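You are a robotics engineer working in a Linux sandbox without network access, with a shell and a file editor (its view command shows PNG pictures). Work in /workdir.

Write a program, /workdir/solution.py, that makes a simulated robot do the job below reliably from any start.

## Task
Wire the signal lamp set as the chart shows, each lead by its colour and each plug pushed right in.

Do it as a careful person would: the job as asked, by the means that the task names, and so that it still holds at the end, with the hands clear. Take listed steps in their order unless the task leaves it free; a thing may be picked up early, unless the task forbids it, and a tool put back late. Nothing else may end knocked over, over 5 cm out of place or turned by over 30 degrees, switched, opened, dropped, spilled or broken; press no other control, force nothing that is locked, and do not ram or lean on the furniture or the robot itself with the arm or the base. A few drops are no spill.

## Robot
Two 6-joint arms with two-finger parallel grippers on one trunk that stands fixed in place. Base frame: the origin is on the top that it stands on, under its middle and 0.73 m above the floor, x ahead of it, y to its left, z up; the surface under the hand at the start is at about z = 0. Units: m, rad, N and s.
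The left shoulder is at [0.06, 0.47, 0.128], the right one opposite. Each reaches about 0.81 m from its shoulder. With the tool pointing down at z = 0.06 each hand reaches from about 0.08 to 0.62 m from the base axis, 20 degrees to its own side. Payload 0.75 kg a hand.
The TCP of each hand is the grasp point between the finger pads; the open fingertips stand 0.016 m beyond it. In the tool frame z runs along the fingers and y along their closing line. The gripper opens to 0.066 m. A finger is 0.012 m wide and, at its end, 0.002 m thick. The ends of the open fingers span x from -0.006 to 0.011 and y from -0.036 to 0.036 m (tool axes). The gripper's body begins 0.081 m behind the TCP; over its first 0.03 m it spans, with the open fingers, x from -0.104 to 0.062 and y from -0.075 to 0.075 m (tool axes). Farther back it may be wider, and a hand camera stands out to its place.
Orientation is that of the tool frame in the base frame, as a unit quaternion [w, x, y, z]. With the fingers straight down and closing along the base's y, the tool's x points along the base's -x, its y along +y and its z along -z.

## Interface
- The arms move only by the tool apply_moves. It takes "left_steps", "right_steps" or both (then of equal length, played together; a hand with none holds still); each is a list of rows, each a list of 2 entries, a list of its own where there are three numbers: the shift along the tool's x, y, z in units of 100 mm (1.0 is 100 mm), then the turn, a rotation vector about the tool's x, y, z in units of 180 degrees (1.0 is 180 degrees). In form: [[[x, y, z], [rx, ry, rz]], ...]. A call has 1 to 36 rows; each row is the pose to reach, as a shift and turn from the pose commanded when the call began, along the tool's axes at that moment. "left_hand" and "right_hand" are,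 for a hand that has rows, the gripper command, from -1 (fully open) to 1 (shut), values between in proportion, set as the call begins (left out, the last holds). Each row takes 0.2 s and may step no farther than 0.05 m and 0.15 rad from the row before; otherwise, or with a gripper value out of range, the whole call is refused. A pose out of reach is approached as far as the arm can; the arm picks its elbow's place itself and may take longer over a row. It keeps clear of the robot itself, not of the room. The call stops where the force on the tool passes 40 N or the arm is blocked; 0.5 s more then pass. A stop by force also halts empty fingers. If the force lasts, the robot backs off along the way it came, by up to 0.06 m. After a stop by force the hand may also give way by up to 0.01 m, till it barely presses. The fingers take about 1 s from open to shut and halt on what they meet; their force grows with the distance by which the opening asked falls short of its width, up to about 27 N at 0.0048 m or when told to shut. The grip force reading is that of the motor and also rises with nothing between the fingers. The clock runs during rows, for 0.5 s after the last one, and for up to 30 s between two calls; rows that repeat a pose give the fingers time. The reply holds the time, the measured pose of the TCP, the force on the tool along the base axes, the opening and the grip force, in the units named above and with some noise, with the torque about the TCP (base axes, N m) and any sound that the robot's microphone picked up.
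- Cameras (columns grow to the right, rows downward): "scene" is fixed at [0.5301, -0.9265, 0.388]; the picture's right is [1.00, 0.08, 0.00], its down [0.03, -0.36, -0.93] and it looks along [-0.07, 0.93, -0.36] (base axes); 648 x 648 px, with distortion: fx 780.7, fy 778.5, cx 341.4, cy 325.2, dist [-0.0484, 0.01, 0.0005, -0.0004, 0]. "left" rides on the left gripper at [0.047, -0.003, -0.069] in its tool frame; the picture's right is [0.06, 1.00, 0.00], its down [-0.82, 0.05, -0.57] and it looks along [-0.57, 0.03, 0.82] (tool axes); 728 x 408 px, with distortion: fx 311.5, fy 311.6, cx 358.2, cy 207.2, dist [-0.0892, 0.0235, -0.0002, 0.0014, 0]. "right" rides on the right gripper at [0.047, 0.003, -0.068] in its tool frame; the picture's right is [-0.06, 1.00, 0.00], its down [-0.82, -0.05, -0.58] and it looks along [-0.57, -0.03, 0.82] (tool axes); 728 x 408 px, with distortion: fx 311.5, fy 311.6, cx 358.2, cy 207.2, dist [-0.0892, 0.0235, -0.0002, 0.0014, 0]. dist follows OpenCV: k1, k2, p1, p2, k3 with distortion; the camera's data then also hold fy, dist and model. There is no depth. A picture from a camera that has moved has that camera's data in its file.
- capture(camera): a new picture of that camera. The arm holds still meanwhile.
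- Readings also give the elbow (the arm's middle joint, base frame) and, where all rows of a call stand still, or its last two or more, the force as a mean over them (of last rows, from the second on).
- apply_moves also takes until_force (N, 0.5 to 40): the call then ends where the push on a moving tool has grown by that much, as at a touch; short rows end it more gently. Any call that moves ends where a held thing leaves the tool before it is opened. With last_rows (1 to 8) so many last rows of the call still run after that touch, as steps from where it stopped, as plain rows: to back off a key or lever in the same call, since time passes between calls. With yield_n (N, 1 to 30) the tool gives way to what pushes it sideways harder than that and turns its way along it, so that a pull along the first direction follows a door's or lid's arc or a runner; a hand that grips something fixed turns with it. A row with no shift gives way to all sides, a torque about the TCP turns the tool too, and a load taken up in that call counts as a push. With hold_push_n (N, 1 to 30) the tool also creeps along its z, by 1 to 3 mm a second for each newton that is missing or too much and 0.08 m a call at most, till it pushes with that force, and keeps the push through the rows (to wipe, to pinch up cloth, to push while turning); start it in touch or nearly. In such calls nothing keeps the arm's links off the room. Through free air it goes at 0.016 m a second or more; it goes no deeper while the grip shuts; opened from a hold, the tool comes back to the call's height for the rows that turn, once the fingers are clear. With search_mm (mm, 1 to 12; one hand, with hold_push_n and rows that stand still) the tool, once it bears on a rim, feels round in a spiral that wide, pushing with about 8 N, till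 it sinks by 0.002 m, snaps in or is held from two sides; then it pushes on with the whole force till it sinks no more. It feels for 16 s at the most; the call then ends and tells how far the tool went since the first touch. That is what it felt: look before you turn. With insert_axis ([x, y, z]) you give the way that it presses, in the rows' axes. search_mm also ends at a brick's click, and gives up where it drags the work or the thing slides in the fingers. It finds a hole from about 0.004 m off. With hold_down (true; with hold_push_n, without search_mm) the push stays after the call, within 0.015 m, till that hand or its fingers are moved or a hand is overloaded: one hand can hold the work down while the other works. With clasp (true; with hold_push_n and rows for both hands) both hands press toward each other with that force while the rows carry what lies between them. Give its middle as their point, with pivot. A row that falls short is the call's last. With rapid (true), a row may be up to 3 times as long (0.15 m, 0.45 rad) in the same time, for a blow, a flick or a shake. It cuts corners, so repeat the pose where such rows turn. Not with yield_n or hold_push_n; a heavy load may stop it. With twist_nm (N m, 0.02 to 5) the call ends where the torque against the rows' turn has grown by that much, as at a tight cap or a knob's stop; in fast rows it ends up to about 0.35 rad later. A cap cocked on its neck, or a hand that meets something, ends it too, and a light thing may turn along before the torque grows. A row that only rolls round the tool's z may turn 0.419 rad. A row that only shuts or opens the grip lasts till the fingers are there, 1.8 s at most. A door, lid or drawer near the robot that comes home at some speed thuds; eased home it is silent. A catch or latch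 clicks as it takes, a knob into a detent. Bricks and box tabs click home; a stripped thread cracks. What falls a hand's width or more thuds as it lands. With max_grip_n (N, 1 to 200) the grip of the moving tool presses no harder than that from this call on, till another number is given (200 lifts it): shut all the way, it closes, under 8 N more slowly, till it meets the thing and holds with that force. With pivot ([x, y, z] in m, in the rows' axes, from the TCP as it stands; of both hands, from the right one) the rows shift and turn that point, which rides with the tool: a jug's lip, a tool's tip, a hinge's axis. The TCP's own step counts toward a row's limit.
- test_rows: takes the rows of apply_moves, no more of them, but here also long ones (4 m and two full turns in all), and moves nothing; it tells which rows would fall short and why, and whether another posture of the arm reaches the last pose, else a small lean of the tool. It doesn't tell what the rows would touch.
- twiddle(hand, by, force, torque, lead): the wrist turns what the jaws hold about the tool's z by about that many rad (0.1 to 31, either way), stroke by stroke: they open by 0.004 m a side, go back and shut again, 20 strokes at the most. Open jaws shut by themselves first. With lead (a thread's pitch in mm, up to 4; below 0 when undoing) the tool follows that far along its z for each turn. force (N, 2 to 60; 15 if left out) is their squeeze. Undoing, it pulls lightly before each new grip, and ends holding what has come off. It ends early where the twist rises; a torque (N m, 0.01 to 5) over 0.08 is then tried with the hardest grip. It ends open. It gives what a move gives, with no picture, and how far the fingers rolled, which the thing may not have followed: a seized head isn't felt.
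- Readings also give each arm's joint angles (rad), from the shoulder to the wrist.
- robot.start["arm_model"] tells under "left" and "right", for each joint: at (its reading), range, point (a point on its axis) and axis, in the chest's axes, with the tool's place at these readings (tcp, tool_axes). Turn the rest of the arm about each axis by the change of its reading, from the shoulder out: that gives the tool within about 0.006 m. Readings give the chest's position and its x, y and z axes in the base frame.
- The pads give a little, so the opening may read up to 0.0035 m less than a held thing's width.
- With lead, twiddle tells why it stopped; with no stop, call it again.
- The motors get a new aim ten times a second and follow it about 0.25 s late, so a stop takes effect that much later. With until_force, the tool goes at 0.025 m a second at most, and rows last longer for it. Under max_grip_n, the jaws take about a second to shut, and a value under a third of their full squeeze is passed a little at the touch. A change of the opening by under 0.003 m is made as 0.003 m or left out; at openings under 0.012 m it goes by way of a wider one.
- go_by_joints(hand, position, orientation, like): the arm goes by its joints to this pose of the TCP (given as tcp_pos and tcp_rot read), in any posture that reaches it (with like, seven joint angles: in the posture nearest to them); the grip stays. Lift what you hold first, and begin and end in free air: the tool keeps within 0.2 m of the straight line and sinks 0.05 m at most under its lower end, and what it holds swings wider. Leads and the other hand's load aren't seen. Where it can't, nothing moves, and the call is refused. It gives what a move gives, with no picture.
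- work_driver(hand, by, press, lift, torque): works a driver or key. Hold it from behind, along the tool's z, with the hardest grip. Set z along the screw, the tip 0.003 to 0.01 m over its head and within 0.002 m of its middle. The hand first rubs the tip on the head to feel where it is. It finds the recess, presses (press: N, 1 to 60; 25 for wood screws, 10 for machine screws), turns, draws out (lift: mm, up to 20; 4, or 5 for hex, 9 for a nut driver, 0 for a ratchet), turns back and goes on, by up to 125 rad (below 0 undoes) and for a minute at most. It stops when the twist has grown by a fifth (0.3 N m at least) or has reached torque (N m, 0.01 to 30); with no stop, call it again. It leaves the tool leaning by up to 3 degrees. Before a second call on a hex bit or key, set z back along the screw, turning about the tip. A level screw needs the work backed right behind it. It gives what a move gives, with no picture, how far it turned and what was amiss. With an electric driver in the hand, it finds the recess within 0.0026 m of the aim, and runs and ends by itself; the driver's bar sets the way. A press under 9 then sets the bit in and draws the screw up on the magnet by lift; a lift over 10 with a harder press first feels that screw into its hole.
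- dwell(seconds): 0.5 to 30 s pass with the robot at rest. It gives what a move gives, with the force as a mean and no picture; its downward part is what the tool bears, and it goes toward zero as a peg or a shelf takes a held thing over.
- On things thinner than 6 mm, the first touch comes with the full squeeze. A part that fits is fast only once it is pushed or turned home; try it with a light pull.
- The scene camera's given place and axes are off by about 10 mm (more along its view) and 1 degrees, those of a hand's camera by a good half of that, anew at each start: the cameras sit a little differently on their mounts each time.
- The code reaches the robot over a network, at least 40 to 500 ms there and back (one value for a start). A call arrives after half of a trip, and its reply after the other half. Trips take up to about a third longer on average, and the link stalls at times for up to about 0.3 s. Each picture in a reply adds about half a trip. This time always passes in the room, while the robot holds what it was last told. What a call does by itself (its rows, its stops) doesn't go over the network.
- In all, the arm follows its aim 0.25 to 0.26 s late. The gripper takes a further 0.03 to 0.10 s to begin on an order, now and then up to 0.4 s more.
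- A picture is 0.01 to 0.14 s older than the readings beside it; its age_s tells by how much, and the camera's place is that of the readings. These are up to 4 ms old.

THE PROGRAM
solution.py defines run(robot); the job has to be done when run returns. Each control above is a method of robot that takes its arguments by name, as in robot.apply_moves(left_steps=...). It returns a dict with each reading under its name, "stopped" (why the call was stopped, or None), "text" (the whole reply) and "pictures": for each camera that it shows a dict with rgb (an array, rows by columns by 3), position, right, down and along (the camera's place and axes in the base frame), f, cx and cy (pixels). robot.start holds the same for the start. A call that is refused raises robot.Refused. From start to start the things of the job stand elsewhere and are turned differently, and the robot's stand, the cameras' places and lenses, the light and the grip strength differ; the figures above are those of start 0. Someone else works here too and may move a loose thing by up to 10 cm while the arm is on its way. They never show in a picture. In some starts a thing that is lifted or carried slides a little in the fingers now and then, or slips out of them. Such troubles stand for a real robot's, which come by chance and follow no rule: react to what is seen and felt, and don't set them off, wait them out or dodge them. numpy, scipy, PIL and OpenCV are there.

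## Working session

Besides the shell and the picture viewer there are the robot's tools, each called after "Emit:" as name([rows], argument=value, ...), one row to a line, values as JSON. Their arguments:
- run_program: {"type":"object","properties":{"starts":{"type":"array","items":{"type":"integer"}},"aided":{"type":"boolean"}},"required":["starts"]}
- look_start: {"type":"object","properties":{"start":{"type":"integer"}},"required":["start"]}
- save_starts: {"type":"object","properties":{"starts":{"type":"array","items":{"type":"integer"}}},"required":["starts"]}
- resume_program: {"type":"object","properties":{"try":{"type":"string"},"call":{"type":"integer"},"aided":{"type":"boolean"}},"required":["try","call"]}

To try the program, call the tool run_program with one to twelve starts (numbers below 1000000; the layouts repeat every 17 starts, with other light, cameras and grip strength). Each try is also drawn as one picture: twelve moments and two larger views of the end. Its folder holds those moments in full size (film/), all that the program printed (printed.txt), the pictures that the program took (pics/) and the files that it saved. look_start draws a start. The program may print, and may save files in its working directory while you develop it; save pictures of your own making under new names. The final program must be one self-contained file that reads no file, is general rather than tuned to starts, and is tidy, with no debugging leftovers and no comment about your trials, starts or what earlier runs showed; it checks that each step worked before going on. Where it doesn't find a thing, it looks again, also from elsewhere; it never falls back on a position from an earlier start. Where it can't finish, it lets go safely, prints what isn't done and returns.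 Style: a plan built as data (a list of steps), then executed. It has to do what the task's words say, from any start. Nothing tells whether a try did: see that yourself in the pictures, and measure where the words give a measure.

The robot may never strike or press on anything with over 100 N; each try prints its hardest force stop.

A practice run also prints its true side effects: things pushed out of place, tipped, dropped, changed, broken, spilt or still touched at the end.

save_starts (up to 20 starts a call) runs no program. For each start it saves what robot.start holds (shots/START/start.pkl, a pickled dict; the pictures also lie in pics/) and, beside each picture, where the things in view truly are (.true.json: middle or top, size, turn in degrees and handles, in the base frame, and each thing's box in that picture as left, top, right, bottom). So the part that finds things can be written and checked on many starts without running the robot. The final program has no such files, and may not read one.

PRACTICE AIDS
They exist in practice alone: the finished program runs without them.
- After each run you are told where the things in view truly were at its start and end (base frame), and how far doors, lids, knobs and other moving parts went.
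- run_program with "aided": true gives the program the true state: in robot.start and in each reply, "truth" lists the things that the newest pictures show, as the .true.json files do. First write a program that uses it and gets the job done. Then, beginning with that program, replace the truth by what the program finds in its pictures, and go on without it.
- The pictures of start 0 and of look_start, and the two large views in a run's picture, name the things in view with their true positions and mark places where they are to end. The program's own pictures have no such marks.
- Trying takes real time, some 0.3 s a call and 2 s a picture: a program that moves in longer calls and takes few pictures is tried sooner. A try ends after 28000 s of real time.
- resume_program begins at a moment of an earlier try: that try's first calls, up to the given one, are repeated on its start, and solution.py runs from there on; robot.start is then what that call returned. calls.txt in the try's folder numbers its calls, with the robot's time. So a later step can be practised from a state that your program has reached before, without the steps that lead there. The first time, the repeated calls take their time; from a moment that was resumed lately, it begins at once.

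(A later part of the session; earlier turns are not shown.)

Emit:
run_program(starts=[233,234,235,236,237,238,239,240,241,242,243,244])

```text
start 233: the program ran to its end; ended at 865 s after 466 calls; force stops 0; side effects: none; picture: runs/062_start233/film.png
truly, at the start (base frame, m): red lead middle [0.389, -0.29, 0.012]; red plug middle [0.499, -0.334, 0.015], turned 82.0 degrees; red plug middle [0.506, -0.279, 0.015], turned 82.0 degrees; yellow lead middle [0.497, 0.341, 0.012]; yellow plug middle [0.607, 0.297, 0.015], turned 82.0 degrees; yellow plug middle [0.615, 0.352, 0.015], turned 82.0 degrees; blue lead middle [0.398, -0.403, 0.012]; blue plug middle [0.508, -0.447, 0.015], turned 82.0 degrees; blue plug middle [0.516, -0.391, 0.015], turned 82.0 degrees; black lead middle [0.457, 0.235, 0.012]; black plug middle [0.567, 0.191, 0.015], turned 82.0 degrees; black plug middle [0.575, 0.247, 0.015], turned 82.0 degrees; wiring chart middle [0.188, 0.08, 0.133], turned 79.0 degrees; signal lamp set middle [0.417, -0.027, 0.049], turned 82.0 degrees; signal project board middle [0.501, -0.039, 0.005], turned 82.0 degrees
truly, at the end (base frame, m): red lead middle [0.484, 0.033, 0.067]; red plug middle [0.483, 0.088, 0.049], turned -137.0 degrees; red plug middle [0.462, -0.058, 0.049], turned -28.0 degrees; yellow lead middle [0.42, 0.074, 0.088]; yellow plug middle [0.469, -0.009, 0.049], turned 103.0 degrees; yellow plug middle [0.489, 0.136, 0.049], turned -179.0 degrees; blue lead middle [0.462, -0.075, 0.076]; blue plug middle [0.476, 0.039, 0.049], turned -117.0 degrees; blue plug middle [0.442, -0.203, 0.049], turned -38.0 degrees; black lead middle [0.458, -0.068, 0.086]; black plug middle [0.455, -0.106, 0.049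], turned 160.0 degrees; black plug middle [0.448, -0.155, 0.049], turned 97.0 degrees; wiring chart middle [0.188, 0.08, 0.133], turned 79.0 degrees; signal lamp set middle [0.416, -0.027, 0.049], turned 82.0 degrees; signal project board middle [0.501, -0.039, 0.005], turned 82.0 degrees
All plugs are in and have snapped home.
home {0, 1, 2, 3, 4, 5, 6, 7} filled 8 pics 110

start 234: the program ran to its end; ended at 845 s after 441 calls; force stops 0; side effects: none; picture: runs/062_start234/film.png
truly, at the start (base frame, m): red lead middle [0.474, -0.243, 0.012]; red plug middle [0.59, -0.261, 0.015], turned 95.0 degrees; red plug middle [0.586, -0.205, 0.015], turned 95.0 degrees; yellow lead middle [0.438, 0.396, 0.012]; yellow plug middle [0.555, 0.378, 0.015], turned 95.0 degrees; yellow plug middle [0.55, 0.434, 0.015], turned 95.0 degrees; blue lead middle [0.508, -0.35, 0.012]; blue plug middle [0.625, -0.368, 0.015], turned 95.0 degrees; blue plug middle [0.62, -0.313, 0.015], turned 95.0 degrees; black lead middle [0.423, 0.285, 0.012]; black plug middle [0.54, 0.267, 0.015], turned 95.0 degrees; black plug middle [0.535, 0.322, 0.015], turned 95.0 degrees; signal lamp set middle [0.442, 0.02, 0.049], turned 95.0 degrees; wiring chart middle [0.173, -0.033, 0.133], turned 98.0 degrees; signal project board middle [0.527, 0.028, 0.005], turned 95.0 degrees
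truly, at the end (base frame, m): red lead middle [0.511, 0.049, 0.054]; red plug middle [0.481, 0.147, 0.049], turned 9.0 degrees; red plug middle [0.494, 0.0, 0.049], turned -2.0 degrees; yellow lead middle [0.52, 0.102, 0.057]; yellow plug middle [0.49, 0.049, 0.049], turned -132.0 degrees; yellow plug middle [0.477, 0.195, 0.049], turned -5.0 degrees; blue lead middle [0.506, -0.028, 0.07]; blue plug middle [0.485, 0.098, 0.049], turned -56.0 degrees; blue plug middle [0.507, -0.146, 0.049], turned -23.0 degrees; black lead middle [0.452, -0.051, 0.133]; black plug middle [0.498, -0.048, 0.049], turned 154.0 degrees; black plug middle [0.502, -0.098, 0.049], turned 121.0 degrees; signal lamp set middle [0.442, 0.02, 0.049], turned 95.0 degrees
All plugs are in and have snapped home.
home {0, 1, 2, 3, 4, 5, 6, 7} filled 8 pics 107

start 235: the program ran to its end; ended at 972 s after 431 calls; force stops 0; side effects: none; picture: runs/062_start235/film.png
truly, at the start (base frame, m): red lead middle [0.427, -0.287, 0.012]; red plug middle [0.54, -0.321, 0.015], turned 87.0 degrees; red plug middle [0.543, -0.265, 0.015], turned 87.0 degrees; yellow lead middle [0.48, 0.351, 0.012]; yellow plug middle [0.594, 0.317, 0.015], turned 87.0 degrees; yellow plug middle [0.597, 0.373, 0.015], turned 87.0 degrees; blue lead middle [0.445, -0.398, 0.012]; blue plug middle [0.559, -0.432, 0.015], turned 87.0 degrees; blue plug middle [0.562, -0.376, 0.015], turned 87.0 degrees; black lead middle [0.45, 0.242, 0.012]; black plug middle [0.563, 0.208, 0.015], turned 87.0 degrees; black plug middle [0.566, 0.264, 0.015], turned 87.0 degrees; wiring chart middle [0.189, -0.049, 0.133], turned 89.0 degrees; signal lamp set middle [0.432, -0.022, 0.049], turned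 87.0 degrees; signal project board middle [0.517, -0.027, 0.005], turned 87.0 degrees
truly, at the end (base frame, m): red lead middle [0.505, 0.047, 0.052]; red plug middle [0.488, 0.098, 0.049], turned -135.0 degrees; red plug middle [0.48, -0.049, 0.049], turned -22.0 degrees; yellow lead middle [0.514, 0.058, 0.061]; yellow plug middle [0.483, 0.0, 0.049], turned -143.0 degrees; yellow plug middle [0.491, 0.146, 0.049], turned -43.0 degrees; blue lead middle [0.48, -0.068, 0.078]; blue plug middle [0.485, 0.048, 0.049], turned -113.0 degrees; blue plug middle [0.472, -0.195, 0.049], turned -34.0 degrees; black lead middle [0.431, -0.098, 0.136]; black plug middle [0.478, -0.098, 0.049], turned 147.0 degrees; black plug middle [0.475, -0.147, 0.049], turned 141.0 degrees; signal lamp set middle [0.432, -0.022, 0.049], turned 87.0 degrees
All plugs are in and have snapped home.
home {0, 1, 2, 3, 4, 5, 6, 7} filled 8 pics 98

start 236: the program ran to its end; ended at 844 s after 413 calls; force stops 0; side effects: none; picture: runs/062_start236/film.png
truly, at the start (base frame, m): red lead middle [0.417, -0.329, 0.012]; red plug middle [0.531, -0.359, 0.015], turned 89.0 degrees; red plug middle [0.532, -0.304, 0.015], turned 89.0 degrees; yellow lead middle [0.453, 0.311, 0.012]; yellow plug middle [0.567, 0.28, 0.015], turned 89.0 degrees; yellow plug middle [0.568, 0.336, 0.015], turned 89.0 degrees; blue lead middle [0.438, -0.439, 0.012]; blue plug middle [0.553, -0.47, 0.015], turned 89.0 degrees; blue plug middle [0.554, -0.414, 0.015], turned 89.0 degrees; black lead middle [0.425, 0.201, 0.012]; black plug middle [0.539, 0.17, 0.015], turned 89.0 degrees; black plug middle [0.541, 0.226, 0.015], turned 89.0 degrees; wiring chart middle [0.17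, 0.049, 0.133], turned 91.0 degrees; signal lamp set middle [0.415, -0.063, 0.049], turned 89.0 degrees; signal project board middle [0.5, -0.066, 0.005], turned 89.0 degrees
truly, at the end (base frame, m): red lead middle [0.423, 0.01, 0.073]; red plug middle [0.467, 0.058, 0.049], turned -135.0 degrees; red plug middle [0.464, -0.09, 0.049], turned -7.0 degrees; yellow lead middle [0.499, 0.022, 0.061]; yellow plug middle [0.465, -0.04, 0.049], turned -144.0 degrees; yellow plug middle [0.468, 0.107, 0.049], turned -13.0 degrees; blue lead middle [0.466, -0.092, 0.069]; blue plug middle [0.465, 0.008, 0.049], turned 118.0 degrees; blue plug middle [0.46, -0.235, 0.049], turned -31.0 degrees; black lead middle [0.421, -0.125, 0.128]; black plug middle [0.462, -0.138, 0.049], turned 164.0 degrees; black plug middle [0.461, -0.187, 0.049], turned 115.0 degrees; signal lamp set middle [0.414, -0.063, 0.049], turned 89.0 degrees; signal project board middle [0.499, -0.066, 0.005], turned 89.0 degrees
All plugs are in and have snapped home.
home {0, 1, 2, 3, 4, 5, 6, 7} filled 8 pics 95

start 237: the program ran to its end; ended at 863 s after 424 calls; force stops 0; side effects: none; picture: runs/062_start237/film.png
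truly, at the start (base frame, m): red lead middle [0.431, -0.283, 0.012]; red plug middle [0.547, -0.303, 0.015], turned 94.0 degrees; red plug middle [0.543, -0.247, 0.015], turned 94.0 degrees; yellow lead middle [0.405, 0.357, 0.012]; yellow plug middle [0.522, 0.337, 0.015], turned 94.0 degrees; yellow plug middle [0.518, 0.393, 0.015], turned 94.0 degrees; blue lead middle [0.463, -0.391, 0.012]; blue plug middle [0.58, -0.411, 0.015], turned 94.0 degrees; blue plug middle [0.576, -0.355, 0.015], turned 94.0 degrees; black lead middle [0.388, 0.245, 0.012]; black plug middle [0.505, 0.225, 0.015], turned 94.0 degrees; black plug middle [0.501, 0.281, 0.015], turned 94.0 degrees; wiring chart middle [0.18, 0.005, 0.133], turned 95.0 degrees; signal lamp set middle [0.403, -0.019, 0.049], turned 94.0 degrees; signal project board middle [0.488, -0.013, 0.005], turned 94.0 degrees
truly, at the end (base frame, m): red lead middle [0.408, 0.061, 0.072]; red plug middle [0.444, 0.107, 0.049], turned -135.0 degrees; red plug middle [0.455, -0.041, 0.049], turned -23.0 degrees; yellow lead middle [0.479, 0.071, 0.061]; yellow plug middle [0.451, 0.009, 0.049], turned -136.0 degrees; yellow plug middle [0.441, 0.155, 0.049], turned -8.0 degrees; blue lead middle [0.472, -0.059, 0.068]; blue plug middle [0.448, 0.057, 0.049], turned -57.0 degrees; blue plug middle [0.465, -0.186, 0.049], turned -23.0 degrees; black lead middle [0.477, -0.07, 0.064]; black plug middle [0.458, -0.089, 0.049], turned 171.0 degrees; black plug middle [0.462, -0.138, 0.049], turned -148.0 degrees; signal lamp set middle [0.403, -0.019, 0.049], turned 94.0 degrees
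All plugs are in and have snapped home.
home {0, 1, 2, 3, 4, 5, 6, 7} filled 8 pics 98

start 238: the program ran to its end; ended at 988 s after 510 calls; force stops 0; side effects: none; picture: runs/062_start238/film.png
truly, at the start (base frame, m): red lead middle [0.368, -0.309, 0.012]; red plug middle [0.477, -0.355, 0.015], turned 81.0 degrees; red plug middle [0.486, -0.3, 0.015], turned 81.0 degrees; yellow lead middle [0.492, 0.32, 0.012]; yellow plug middle [0.601, 0.273, 0.015], turned 81.0 degrees; yellow plug middle [0.61, 0.329, 0.015], turned 81.0 degrees; blue lead middle [0.375, -0.421, 0.012]; blue plug middle [0.484, -0.468, 0.015], turned 81.0 degrees; blue plug middle [0.493, -0.412, 0.015], turned 81.0 degrees; black lead middle [0.449, 0.215, 0.012]; black plug middle [0.558, 0.169, 0.015], turned 81.0 degrees; black plug middle [0.567, 0.224, 0.015], turned 81.0 degrees; signal lamp set middle [0.403, -0.046, 0.049], turned 81.0 degrees; wiring chart middle [0.16, -0.028, 0.133], turned 81.0 degrees; signal project board middle [0.487, -0.06, 0.005], turned 81.0 degrees
truly, at the end (base frame, m): red lead middle [0.484, 0.003, 0.055]; red plug middle [0.47, 0.068, 0.049], turned -135.0 degrees; red plug middle [0.447, -0.078, 0.049], turned -6.0 degrees; yellow lead middle [0.482, 0.028, 0.07]; yellow plug middle [0.455, -0.029, 0.049], turned -147.0 degrees; yellow plug middle [0.477, 0.116, 0.049], turned 1.0 degrees; blue lead middle [0.452, -0.081, 0.067]; blue plug middle [0.462, 0.019, 0.049], turned 112.0 degrees; blue plug middle [0.424, -0.222, 0.049], turned -34.0 degrees; black lead middle [0.458, -0.095, 0.085]; black plug middle [0.439, -0.125, 0.049], turned 143.0 degrees; black plug middle [0.432, -0.175, 0.049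], turned 151.0 degrees; signal lamp set middle [0.401, -0.045, 0.049], turned 81.0 degrees; signal project board middle [0.486, -0.06, 0.005], turned 81.0 degrees
All plugs are in and have snapped home.
home {0, 1, 2, 3, 4, 5, 6, 7} filled 8 pics 107

start 239: the program ran to its end; ended at 868 s after 444 calls; force stops 0; side effects: none; picture: runs/062_start239/film.png
truly, at the start (base frame, m): red lead middle [0.382, -0.283, 0.012]; red plug middle [0.493, -0.322, 0.015], turned 84.0 degrees; red plug middle [0.499, -0.267, 0.015], turned 84.0 degrees; yellow lead middle [0.468, 0.352, 0.012]; yellow plug middle [0.579, 0.312, 0.015], turned 84.0 degrees; yellow plug middle [0.585, 0.368, 0.015], turned 84.0 degrees; blue lead middle [0.395, -0.395, 0.012]; blue plug middle [0.507, -0.434, 0.015], turned 84.0 degrees; blue plug middle [0.512, -0.379, 0.015], turned 84.0 degrees; black lead middle [0.432, 0.245, 0.012]; black plug middle [0.543, 0.205, 0.015], turned 84.0 degrees; black plug middle [0.549, 0.261, 0.015], turned 84.0 degrees; wiring chart middle [0.158, -0.084, 0.133], turned 86.0 degrees; signal lamp set middle [0.401, -0.018, 0.049], turned 84.0 degrees; signal project board middle [0.485, -0.027, 0.005], turned 84.0 degrees
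truly, at the end (base frame, m): red lead middle [0.471, 0.01, 0.052]; red plug middle [0.463, 0.099, 0.049], turned -139.0 degrees; red plug middle [0.447, -0.048, 0.049], turned -28.0 degrees; yellow lead middle [0.488, 0.056, 0.061]; yellow plug middle [0.452, 0.001, 0.049], turned -123.0 degrees; yellow plug middle [0.467, 0.147, 0.049], turned -33.0 degrees; blue lead middle [0.456, -0.061, 0.071]; blue plug middle [0.457, 0.049, 0.049], turned -120.0 degrees; blue plug middle [0.432, -0.193, 0.049], turned -36.0 degrees; black lead middle [0.377, -0.126, 0.11]; black plug middle [0.442, -0.096, 0.049], turned 167.0 degrees; black plug middle [0.437, -0.146, 0.049], turned -164.0 degrees; signal lamp set middle [0.4, -0.018, 0.049], turned 84.0 degrees; wiring chart middle [0.158, -0.084, 0.133], turned 86.0 degrees; signal project board middle [0.485, -0.027, 0.005], turned 84.0 degrees
All plugs are in and have snapped home.
home {0, 1, 2, 3, 4, 5, 6, 7} filled 8 pics 99

start 240: the program ran to its end; ended at 1070 s after 467 calls; force stops 0; side effects: none; picture: runs/062_start240/film.png
truly, at the start (base frame, m): red lead middle [0.437, -0.153, 0.012]; red plug middle [0.554, -0.168, 0.015], turned 97.0 degrees; red plug middle [0.547, -0.113, 0.015], turned 96.0 degrees; yellow lead middle [0.384, 0.485, 0.012]; yellow plug middle [0.501, 0.47, 0.015], turned 97.0 degrees; yellow plug middle [0.495, 0.526, 0.015], turned 96.0 degrees; blue lead middle [0.473, -0.26, 0.012]; blue plug middle [0.591, -0.275, 0.015], turned 97.0 degrees; blue plug middle [0.585, -0.219, 0.015], turned 96.0 degrees; black lead middle [0.371, 0.373, 0.012]; black plug middle [0.489, 0.358, 0.015], turned 97.0 degrees; black plug middle [0.482, 0.413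, 0.015], turned 96.0 degrees; wiring chart middle [0.156, 0.149, 0.133], turned 92.0 degrees; signal lamp set middle [0.398, 0.109, 0.049], turned 96.0 degrees; signal project board middle [0.482, 0.119, 0.005], turned 96.0 degrees
truly, at the end (base frame, m): red lead middle [0.459, 0.134, 0.06]; red plug middle [0.433, 0.236, 0.049], turned -2.0 degrees; red plug middle [0.45, 0.089, 0.049], turned 40.0 degrees; yellow lead middle [0.47, 0.19, 0.057]; yellow plug middle [0.444, 0.139, 0.049], turned -135.0 degrees; yellow plug middle [0.428, 0.284, 0.049], turned -29.0 degrees; blue lead middle [0.455, 0.057, 0.08]; blue plug middle [0.439, 0.187, 0.049], turned -103.0 degrees; blue plug middle [0.466, -0.056, 0.049], turned -23.0 degrees; black lead middle [0.474, 0.062, 0.065]; black plug middle [0.455, 0.042, 0.049], turned 176.0 degrees; black plug middle [0.461, -0.008, 0.049], turned 169.0 degrees; signal lamp set middle [0.397, 0.109, 0.049], turned 96.0 degrees; signal project board middle [0.482, 0.119, 0.005], turned 96.0 degrees; wiring chart middle [0.156, 0.149, 0.133], turned 92.0 degrees
All plugs are in and have snapped home.
home {0, 1, 2, 3, 4, 5, 6, 7} filled 8 pics 109

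start 241: the program ran to its end; ended at 899 s after 466 calls; force stops 0; side effects: none; picture: runs/062_start241/film.png
truly, at the start (base frame, m): red lead middle [0.482, -0.221, 0.012]; red plug middle [0.6, -0.233, 0.015], turned 98.0 degrees; red plug middle [0.592, -0.177, 0.015], turned 98.0 degrees; yellow lead middle [0.411, 0.415, 0.012]; yellow plug middle [0.529, 0.404, 0.015], turned 98.0 degrees; yellow plug middle [0.521, 0.459, 0.015], turned 98.0 degrees; blue lead middle [0.522, -0.327, 0.012]; blue plug middle [0.64, -0.338, 0.015], turned 98.0 degrees; blue plug middle [0.632, -0.283, 0.015], turned 98.0 degrees; black lead middle [0.402, 0.303, 0.012]; black plug middle [0.52, 0.291, 0.015], turned 98.0 degrees; black plug middle [0.512, 0.346, 0.015], turned 98.0 degrees; wiring chart middle [0.17, 0.117, 0.133], turned 91.0 degrees; signal lamp set middle [0.436, 0.04, 0.049], turned 98.0 degrees; signal project board middle [0.52, 0.052, 0.005], turned 98.0 degrees
truly, at the end (base frame, m): red lead middle [0.503, 0.072, 0.053]; red plug middle [0.468, 0.169, 0.049], turned 14.0 degrees; red plug middle [0.489, 0.022, 0.049], turned -11.0 degrees; yellow lead middle [0.506, 0.124, 0.057]; yellow plug middle [0.482, 0.072, 0.049], turned -131.0 degrees; yellow plug middle [0.461, 0.216, 0.049], turned -25.0 degrees; blue lead middle [0.498, -0.005, 0.077]; blue plug middle [0.475, 0.119, 0.049], turned -52.0 degrees; blue plug middle [0.51, -0.122, 0.049], turned -21.0 degrees; black lead middle [0.476, 0.002, 0.118]; black plug middle [0.496, -0.025, 0.049], turned 158.0 degrees; black plug middle [0.503, -0.075, 0.049], turned 161.0 degrees; wiring chart middle [0.17, 0.117, 0.133], turned 91.0 degrees; signal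 lamp set middle [0.436, 0.04, 0.049], turned 98.0 degrees; signal project board middle [0.52, 0.052, 0.005], turned 98.0 degrees
All plugs are in and have snapped home.
home {0, 1, 2, 3, 4, 5, 6, 7} filled 8 pics 107

start 242: the program ran to its end; ended at 935 s after 470 calls; force stops 0; side effects: none; picture: runs/062_start242/film.png
truly, at the start (base frame, m): red lead middle [0.428, -0.241, 0.012]; red plug middle [0.543, -0.269, 0.015], turned 90.0 degrees; red plug middle [0.543, -0.213, 0.015], turned 90.0 degrees; yellow lead middle [0.446, 0.399, 0.012]; yellow plug middle [0.561, 0.372, 0.015], turned 90.0 degrees; yellow plug middle [0.561, 0.427, 0.015], turned 90.0 degrees; blue lead middle [0.453, -0.351, 0.012]; blue plug middle [0.568, -0.378, 0.015], turned 90.0 degrees; blue plug middle [0.568, -0.323, 0.015], turned 90.0 degrees; black lead middle [0.421, 0.289, 0.012]; black plug middle [0.536, 0.261, 0.015], turned 90.0 degrees; black plug middle [0.536, 0.317, 0.015], turned 90.0 degrees; wiring chart middle [0.161, 0.072, 0.133], turned 88.0 degrees; signal lamp set middle [0.419, 0.024, 0.049], turned 90.0 degrees; signal project board middle [0.504, 0.024, 0.005], turned 90.0 degrees
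truly, at the end (base frame, m): red lead middle [0.487, 0.059, 0.052]; red plug middle [0.466, 0.148, 0.049], turned -127.0 degrees; red plug middle [0.468, 0.0, 0.049], turned -9.0 degrees; yellow lead middle [0.498, 0.104, 0.058]; yellow plug middle [0.467, 0.05, 0.049], turned -141.0 degrees; yellow plug middle [0.466, 0.196, 0.049], turned -37.0 degrees; blue lead middle [0.483, -0.012, 0.062]; blue plug middle [0.467, 0.098, 0.049], turned -132.0 degrees; blue plug middle [0.469, -0.146, 0.049], turned -30.0 degrees; black lead middle [0.431, -0.05, 0.141]; black plug middle [0.468, -0.048, 0.049], turned 163.0 degrees; black plug middle [0.468, -0.098, 0.049], turned 154.0 degrees; signal lamp set middle [0.417, 0.025, 0.049], turned 90.0 degrees; wiring chart middle [0.161, 0.072, 0.133], turned 88.0 degrees
418 Trying to push the blue plug in BUZZER OUT right in: the plug did not snap home
448 Trying to push the blue plug in BUZZER OUT right in: the plug did not snap home
All plugs are in and have snapped home.
home {0, 1, 2, 3, 4, 5, 6, 7} filled 8 pics 102

start 243: the program ran to its end; ended at 866 s after 446 calls; force stops 0; side effects: none; picture: runs/062_start243/film.png
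truly, at the start (base frame, m): red lead middle [0.506, -0.294, 0.012]; red plug middle [0.624, -0.304, 0.015], turned 99.0 degrees; red plug middle [0.615, -0.249, 0.015], turned 98.0 degrees; yellow lead middle [0.431, 0.342, 0.012]; yellow plug middle [0.549, 0.332, 0.015], turned 99.0 degrees; yellow plug middle [0.54, 0.387, 0.015], turned 98.0 degrees; blue lead middle [0.547, -0.399, 0.012]; blue plug middle [0.665, -0.409, 0.015], turned 99.0 degrees; blue plug middle [0.656, -0.354, 0.015], turned 98.0 degrees; black lead middle [0.422, 0.23, 0.012]; black plug middle [0.54, 0.219, 0.015], turned 99.0 degrees; black plug middle [0.532, 0.274, 0.015], turned 98.0 degrees; wiring chart middle [0.211, -0.088, 0.133], turned 89.0 degrees; signal lamp set middle [0.458, -0.033, 0.049], turned 99.0 degrees; signal project board middle [0.542, -0.02, 0.005], turned 99.0 degrees
truly, at the end (base frame, m): red lead middle [0.527, 0.003, 0.052]; red plug middle [0.489, 0.096, 0.049], turned 21.0 degrees; red plug middle [0.511, -0.05, 0.049], turned 7.0 degrees; yellow lead middle [0.521, 0.061, 0.06]; yellow plug middle [0.503, -0.001, 0.049], turned -108.0 degrees; yellow plug middle [0.481, 0.144, 0.049], turned -29.0 degrees; blue lead middle [0.525, -0.075, 0.071]; blue plug middle [0.496, 0.047, 0.049], turned -53.0 degrees; blue plug middle [0.533, -0.194, 0.049], turned -22.0 degrees; black lead middle [0.472, -0.15, 0.126]; black plug middle [0.518, -0.098, 0.049], turned 174.0 degrees; black plug middle [0.525, -0.147, 0.049], turned 136.0 degrees; wiring chart middle [0.211, -0.088, 0.133], turned 89.0 degrees; signal lamp set middle [0.458, -0.033, 0.049], turned 99.0 degrees
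All plugs are in and have snapped home.
home {0, 1, 2, 3, 4, 5, 6, 7} filled 8 pics 102

start 244: the program ran to its end; ended at 1007 s after 528 calls; force stops 0; side effects: none; picture: runs/062_start244/film.png
truly, at the start (base frame, m): red lead middle [0.419, -0.321, 0.012]; red plug middle [0.532, -0.357, 0.015], turned 86.0 degrees; red plug middle [0.536, -0.301, 0.015], turned 86.0 degrees; yellow lead middle [0.483, 0.316, 0.012]; yellow plug middle [0.596, 0.28, 0.015], turned 86.0 degrees; yellow plug middle [0.6, 0.336, 0.015], turned 86.0 degrees; blue lead middle [0.436, -0.432, 0.012]; blue plug middle [0.549, -0.468, 0.015], turned 86.0 degrees; blue plug middle [0.553, -0.412, 0.015], turned 86.0 degrees; black lead middle [0.451, 0.208, 0.012]; black plug middle [0.563, 0.172, 0.015], turned 86.0 degrees; black plug middle [0.567, 0.228, 0.015], turned 86.0 degrees; wiring chart middle [0.176, -0.018, 0.133], turned 90.0 degrees; signal lamp set middle [0.429, -0.056, 0.049], turned 86.0 degrees; signal project board middle [0.514, -0.062, 0.005], turned 86.0 degrees
truly, at the end (base frame, m): red lead middle [0.499, -0.032, 0.053]; red plug middle [0.487, 0.063, 0.049], turned -139.0 degrees; red plug middle [0.477, -0.084, 0.049], turned -4.0 degrees; yellow lead middle [0.508, 0.016, 0.074]; yellow plug middle [0.48, -0.034, 0.049], turned -143.0 degrees; yellow plug middle [0.49, 0.111, 0.049], turned 9.0 degrees; blue lead middle [0.47, -0.098, 0.074]; blue plug middle [0.484, 0.013, 0.049], turned -111.0 degrees; blue plug middle [0.466, -0.23, 0.049], turned -32.0 degrees; black lead middle [0.412, -0.134, 0.108]; black plug middle [0.473, -0.132, 0.049], turned 174.0 degrees; black plug middle [0.47, -0.182,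 0.049], turned 104.0 degrees; signal lamp set middle [0.429, -0.056, 0.049], turned 86.0 degrees; signal project board middle [0.514, -0.062, 0.005], turned 86.0 degrees
All plugs are in and have snapped home.
home {0, 1, 2, 3, 4, 5, 6, 7} filled 8 pics 118
```

```bash
cd /workdir && cat build.py && wc -l src/*.py
```

```text
# usage: build.py [final] | [RUN CALL] ; dev build adds logging (notes.txt, log.pkl, states.pkl), RUN CALL restores the state for resume
import sys,glob,pickle,os
s=''.join(open(f).read() for f in sorted(glob.glob('src/[a-w]_*.py')))
if sys.argv[1:]!=['final']:
    s+=open('src/x_log.py').read()
    if os.path.exists('src/x_main.py'): s+=open('src/x_main.py').read()
    if sys.argv[1:]:
        d=sorted(glob.glob(f'runs/{sys.argv[1].replace(":","_start")}*'))[0];n=int(sys.argv[2])
        s+='RESTORE=%s\nAT=%d\n'%(pickle.load(open(d+'/states.pkl','rb'))[n],n)
compile(s,'s','exec');open('solution.py','w').write(s)
   269 src/a_base.py
   221 src/b_see.py
   296 src/c_plug.py
   190 src/d_hand.py
   127 src/e_bench.py
   820 src/f_job.py
   109 src/x_log.py
    16 src/x_main.py
  2048 total
```

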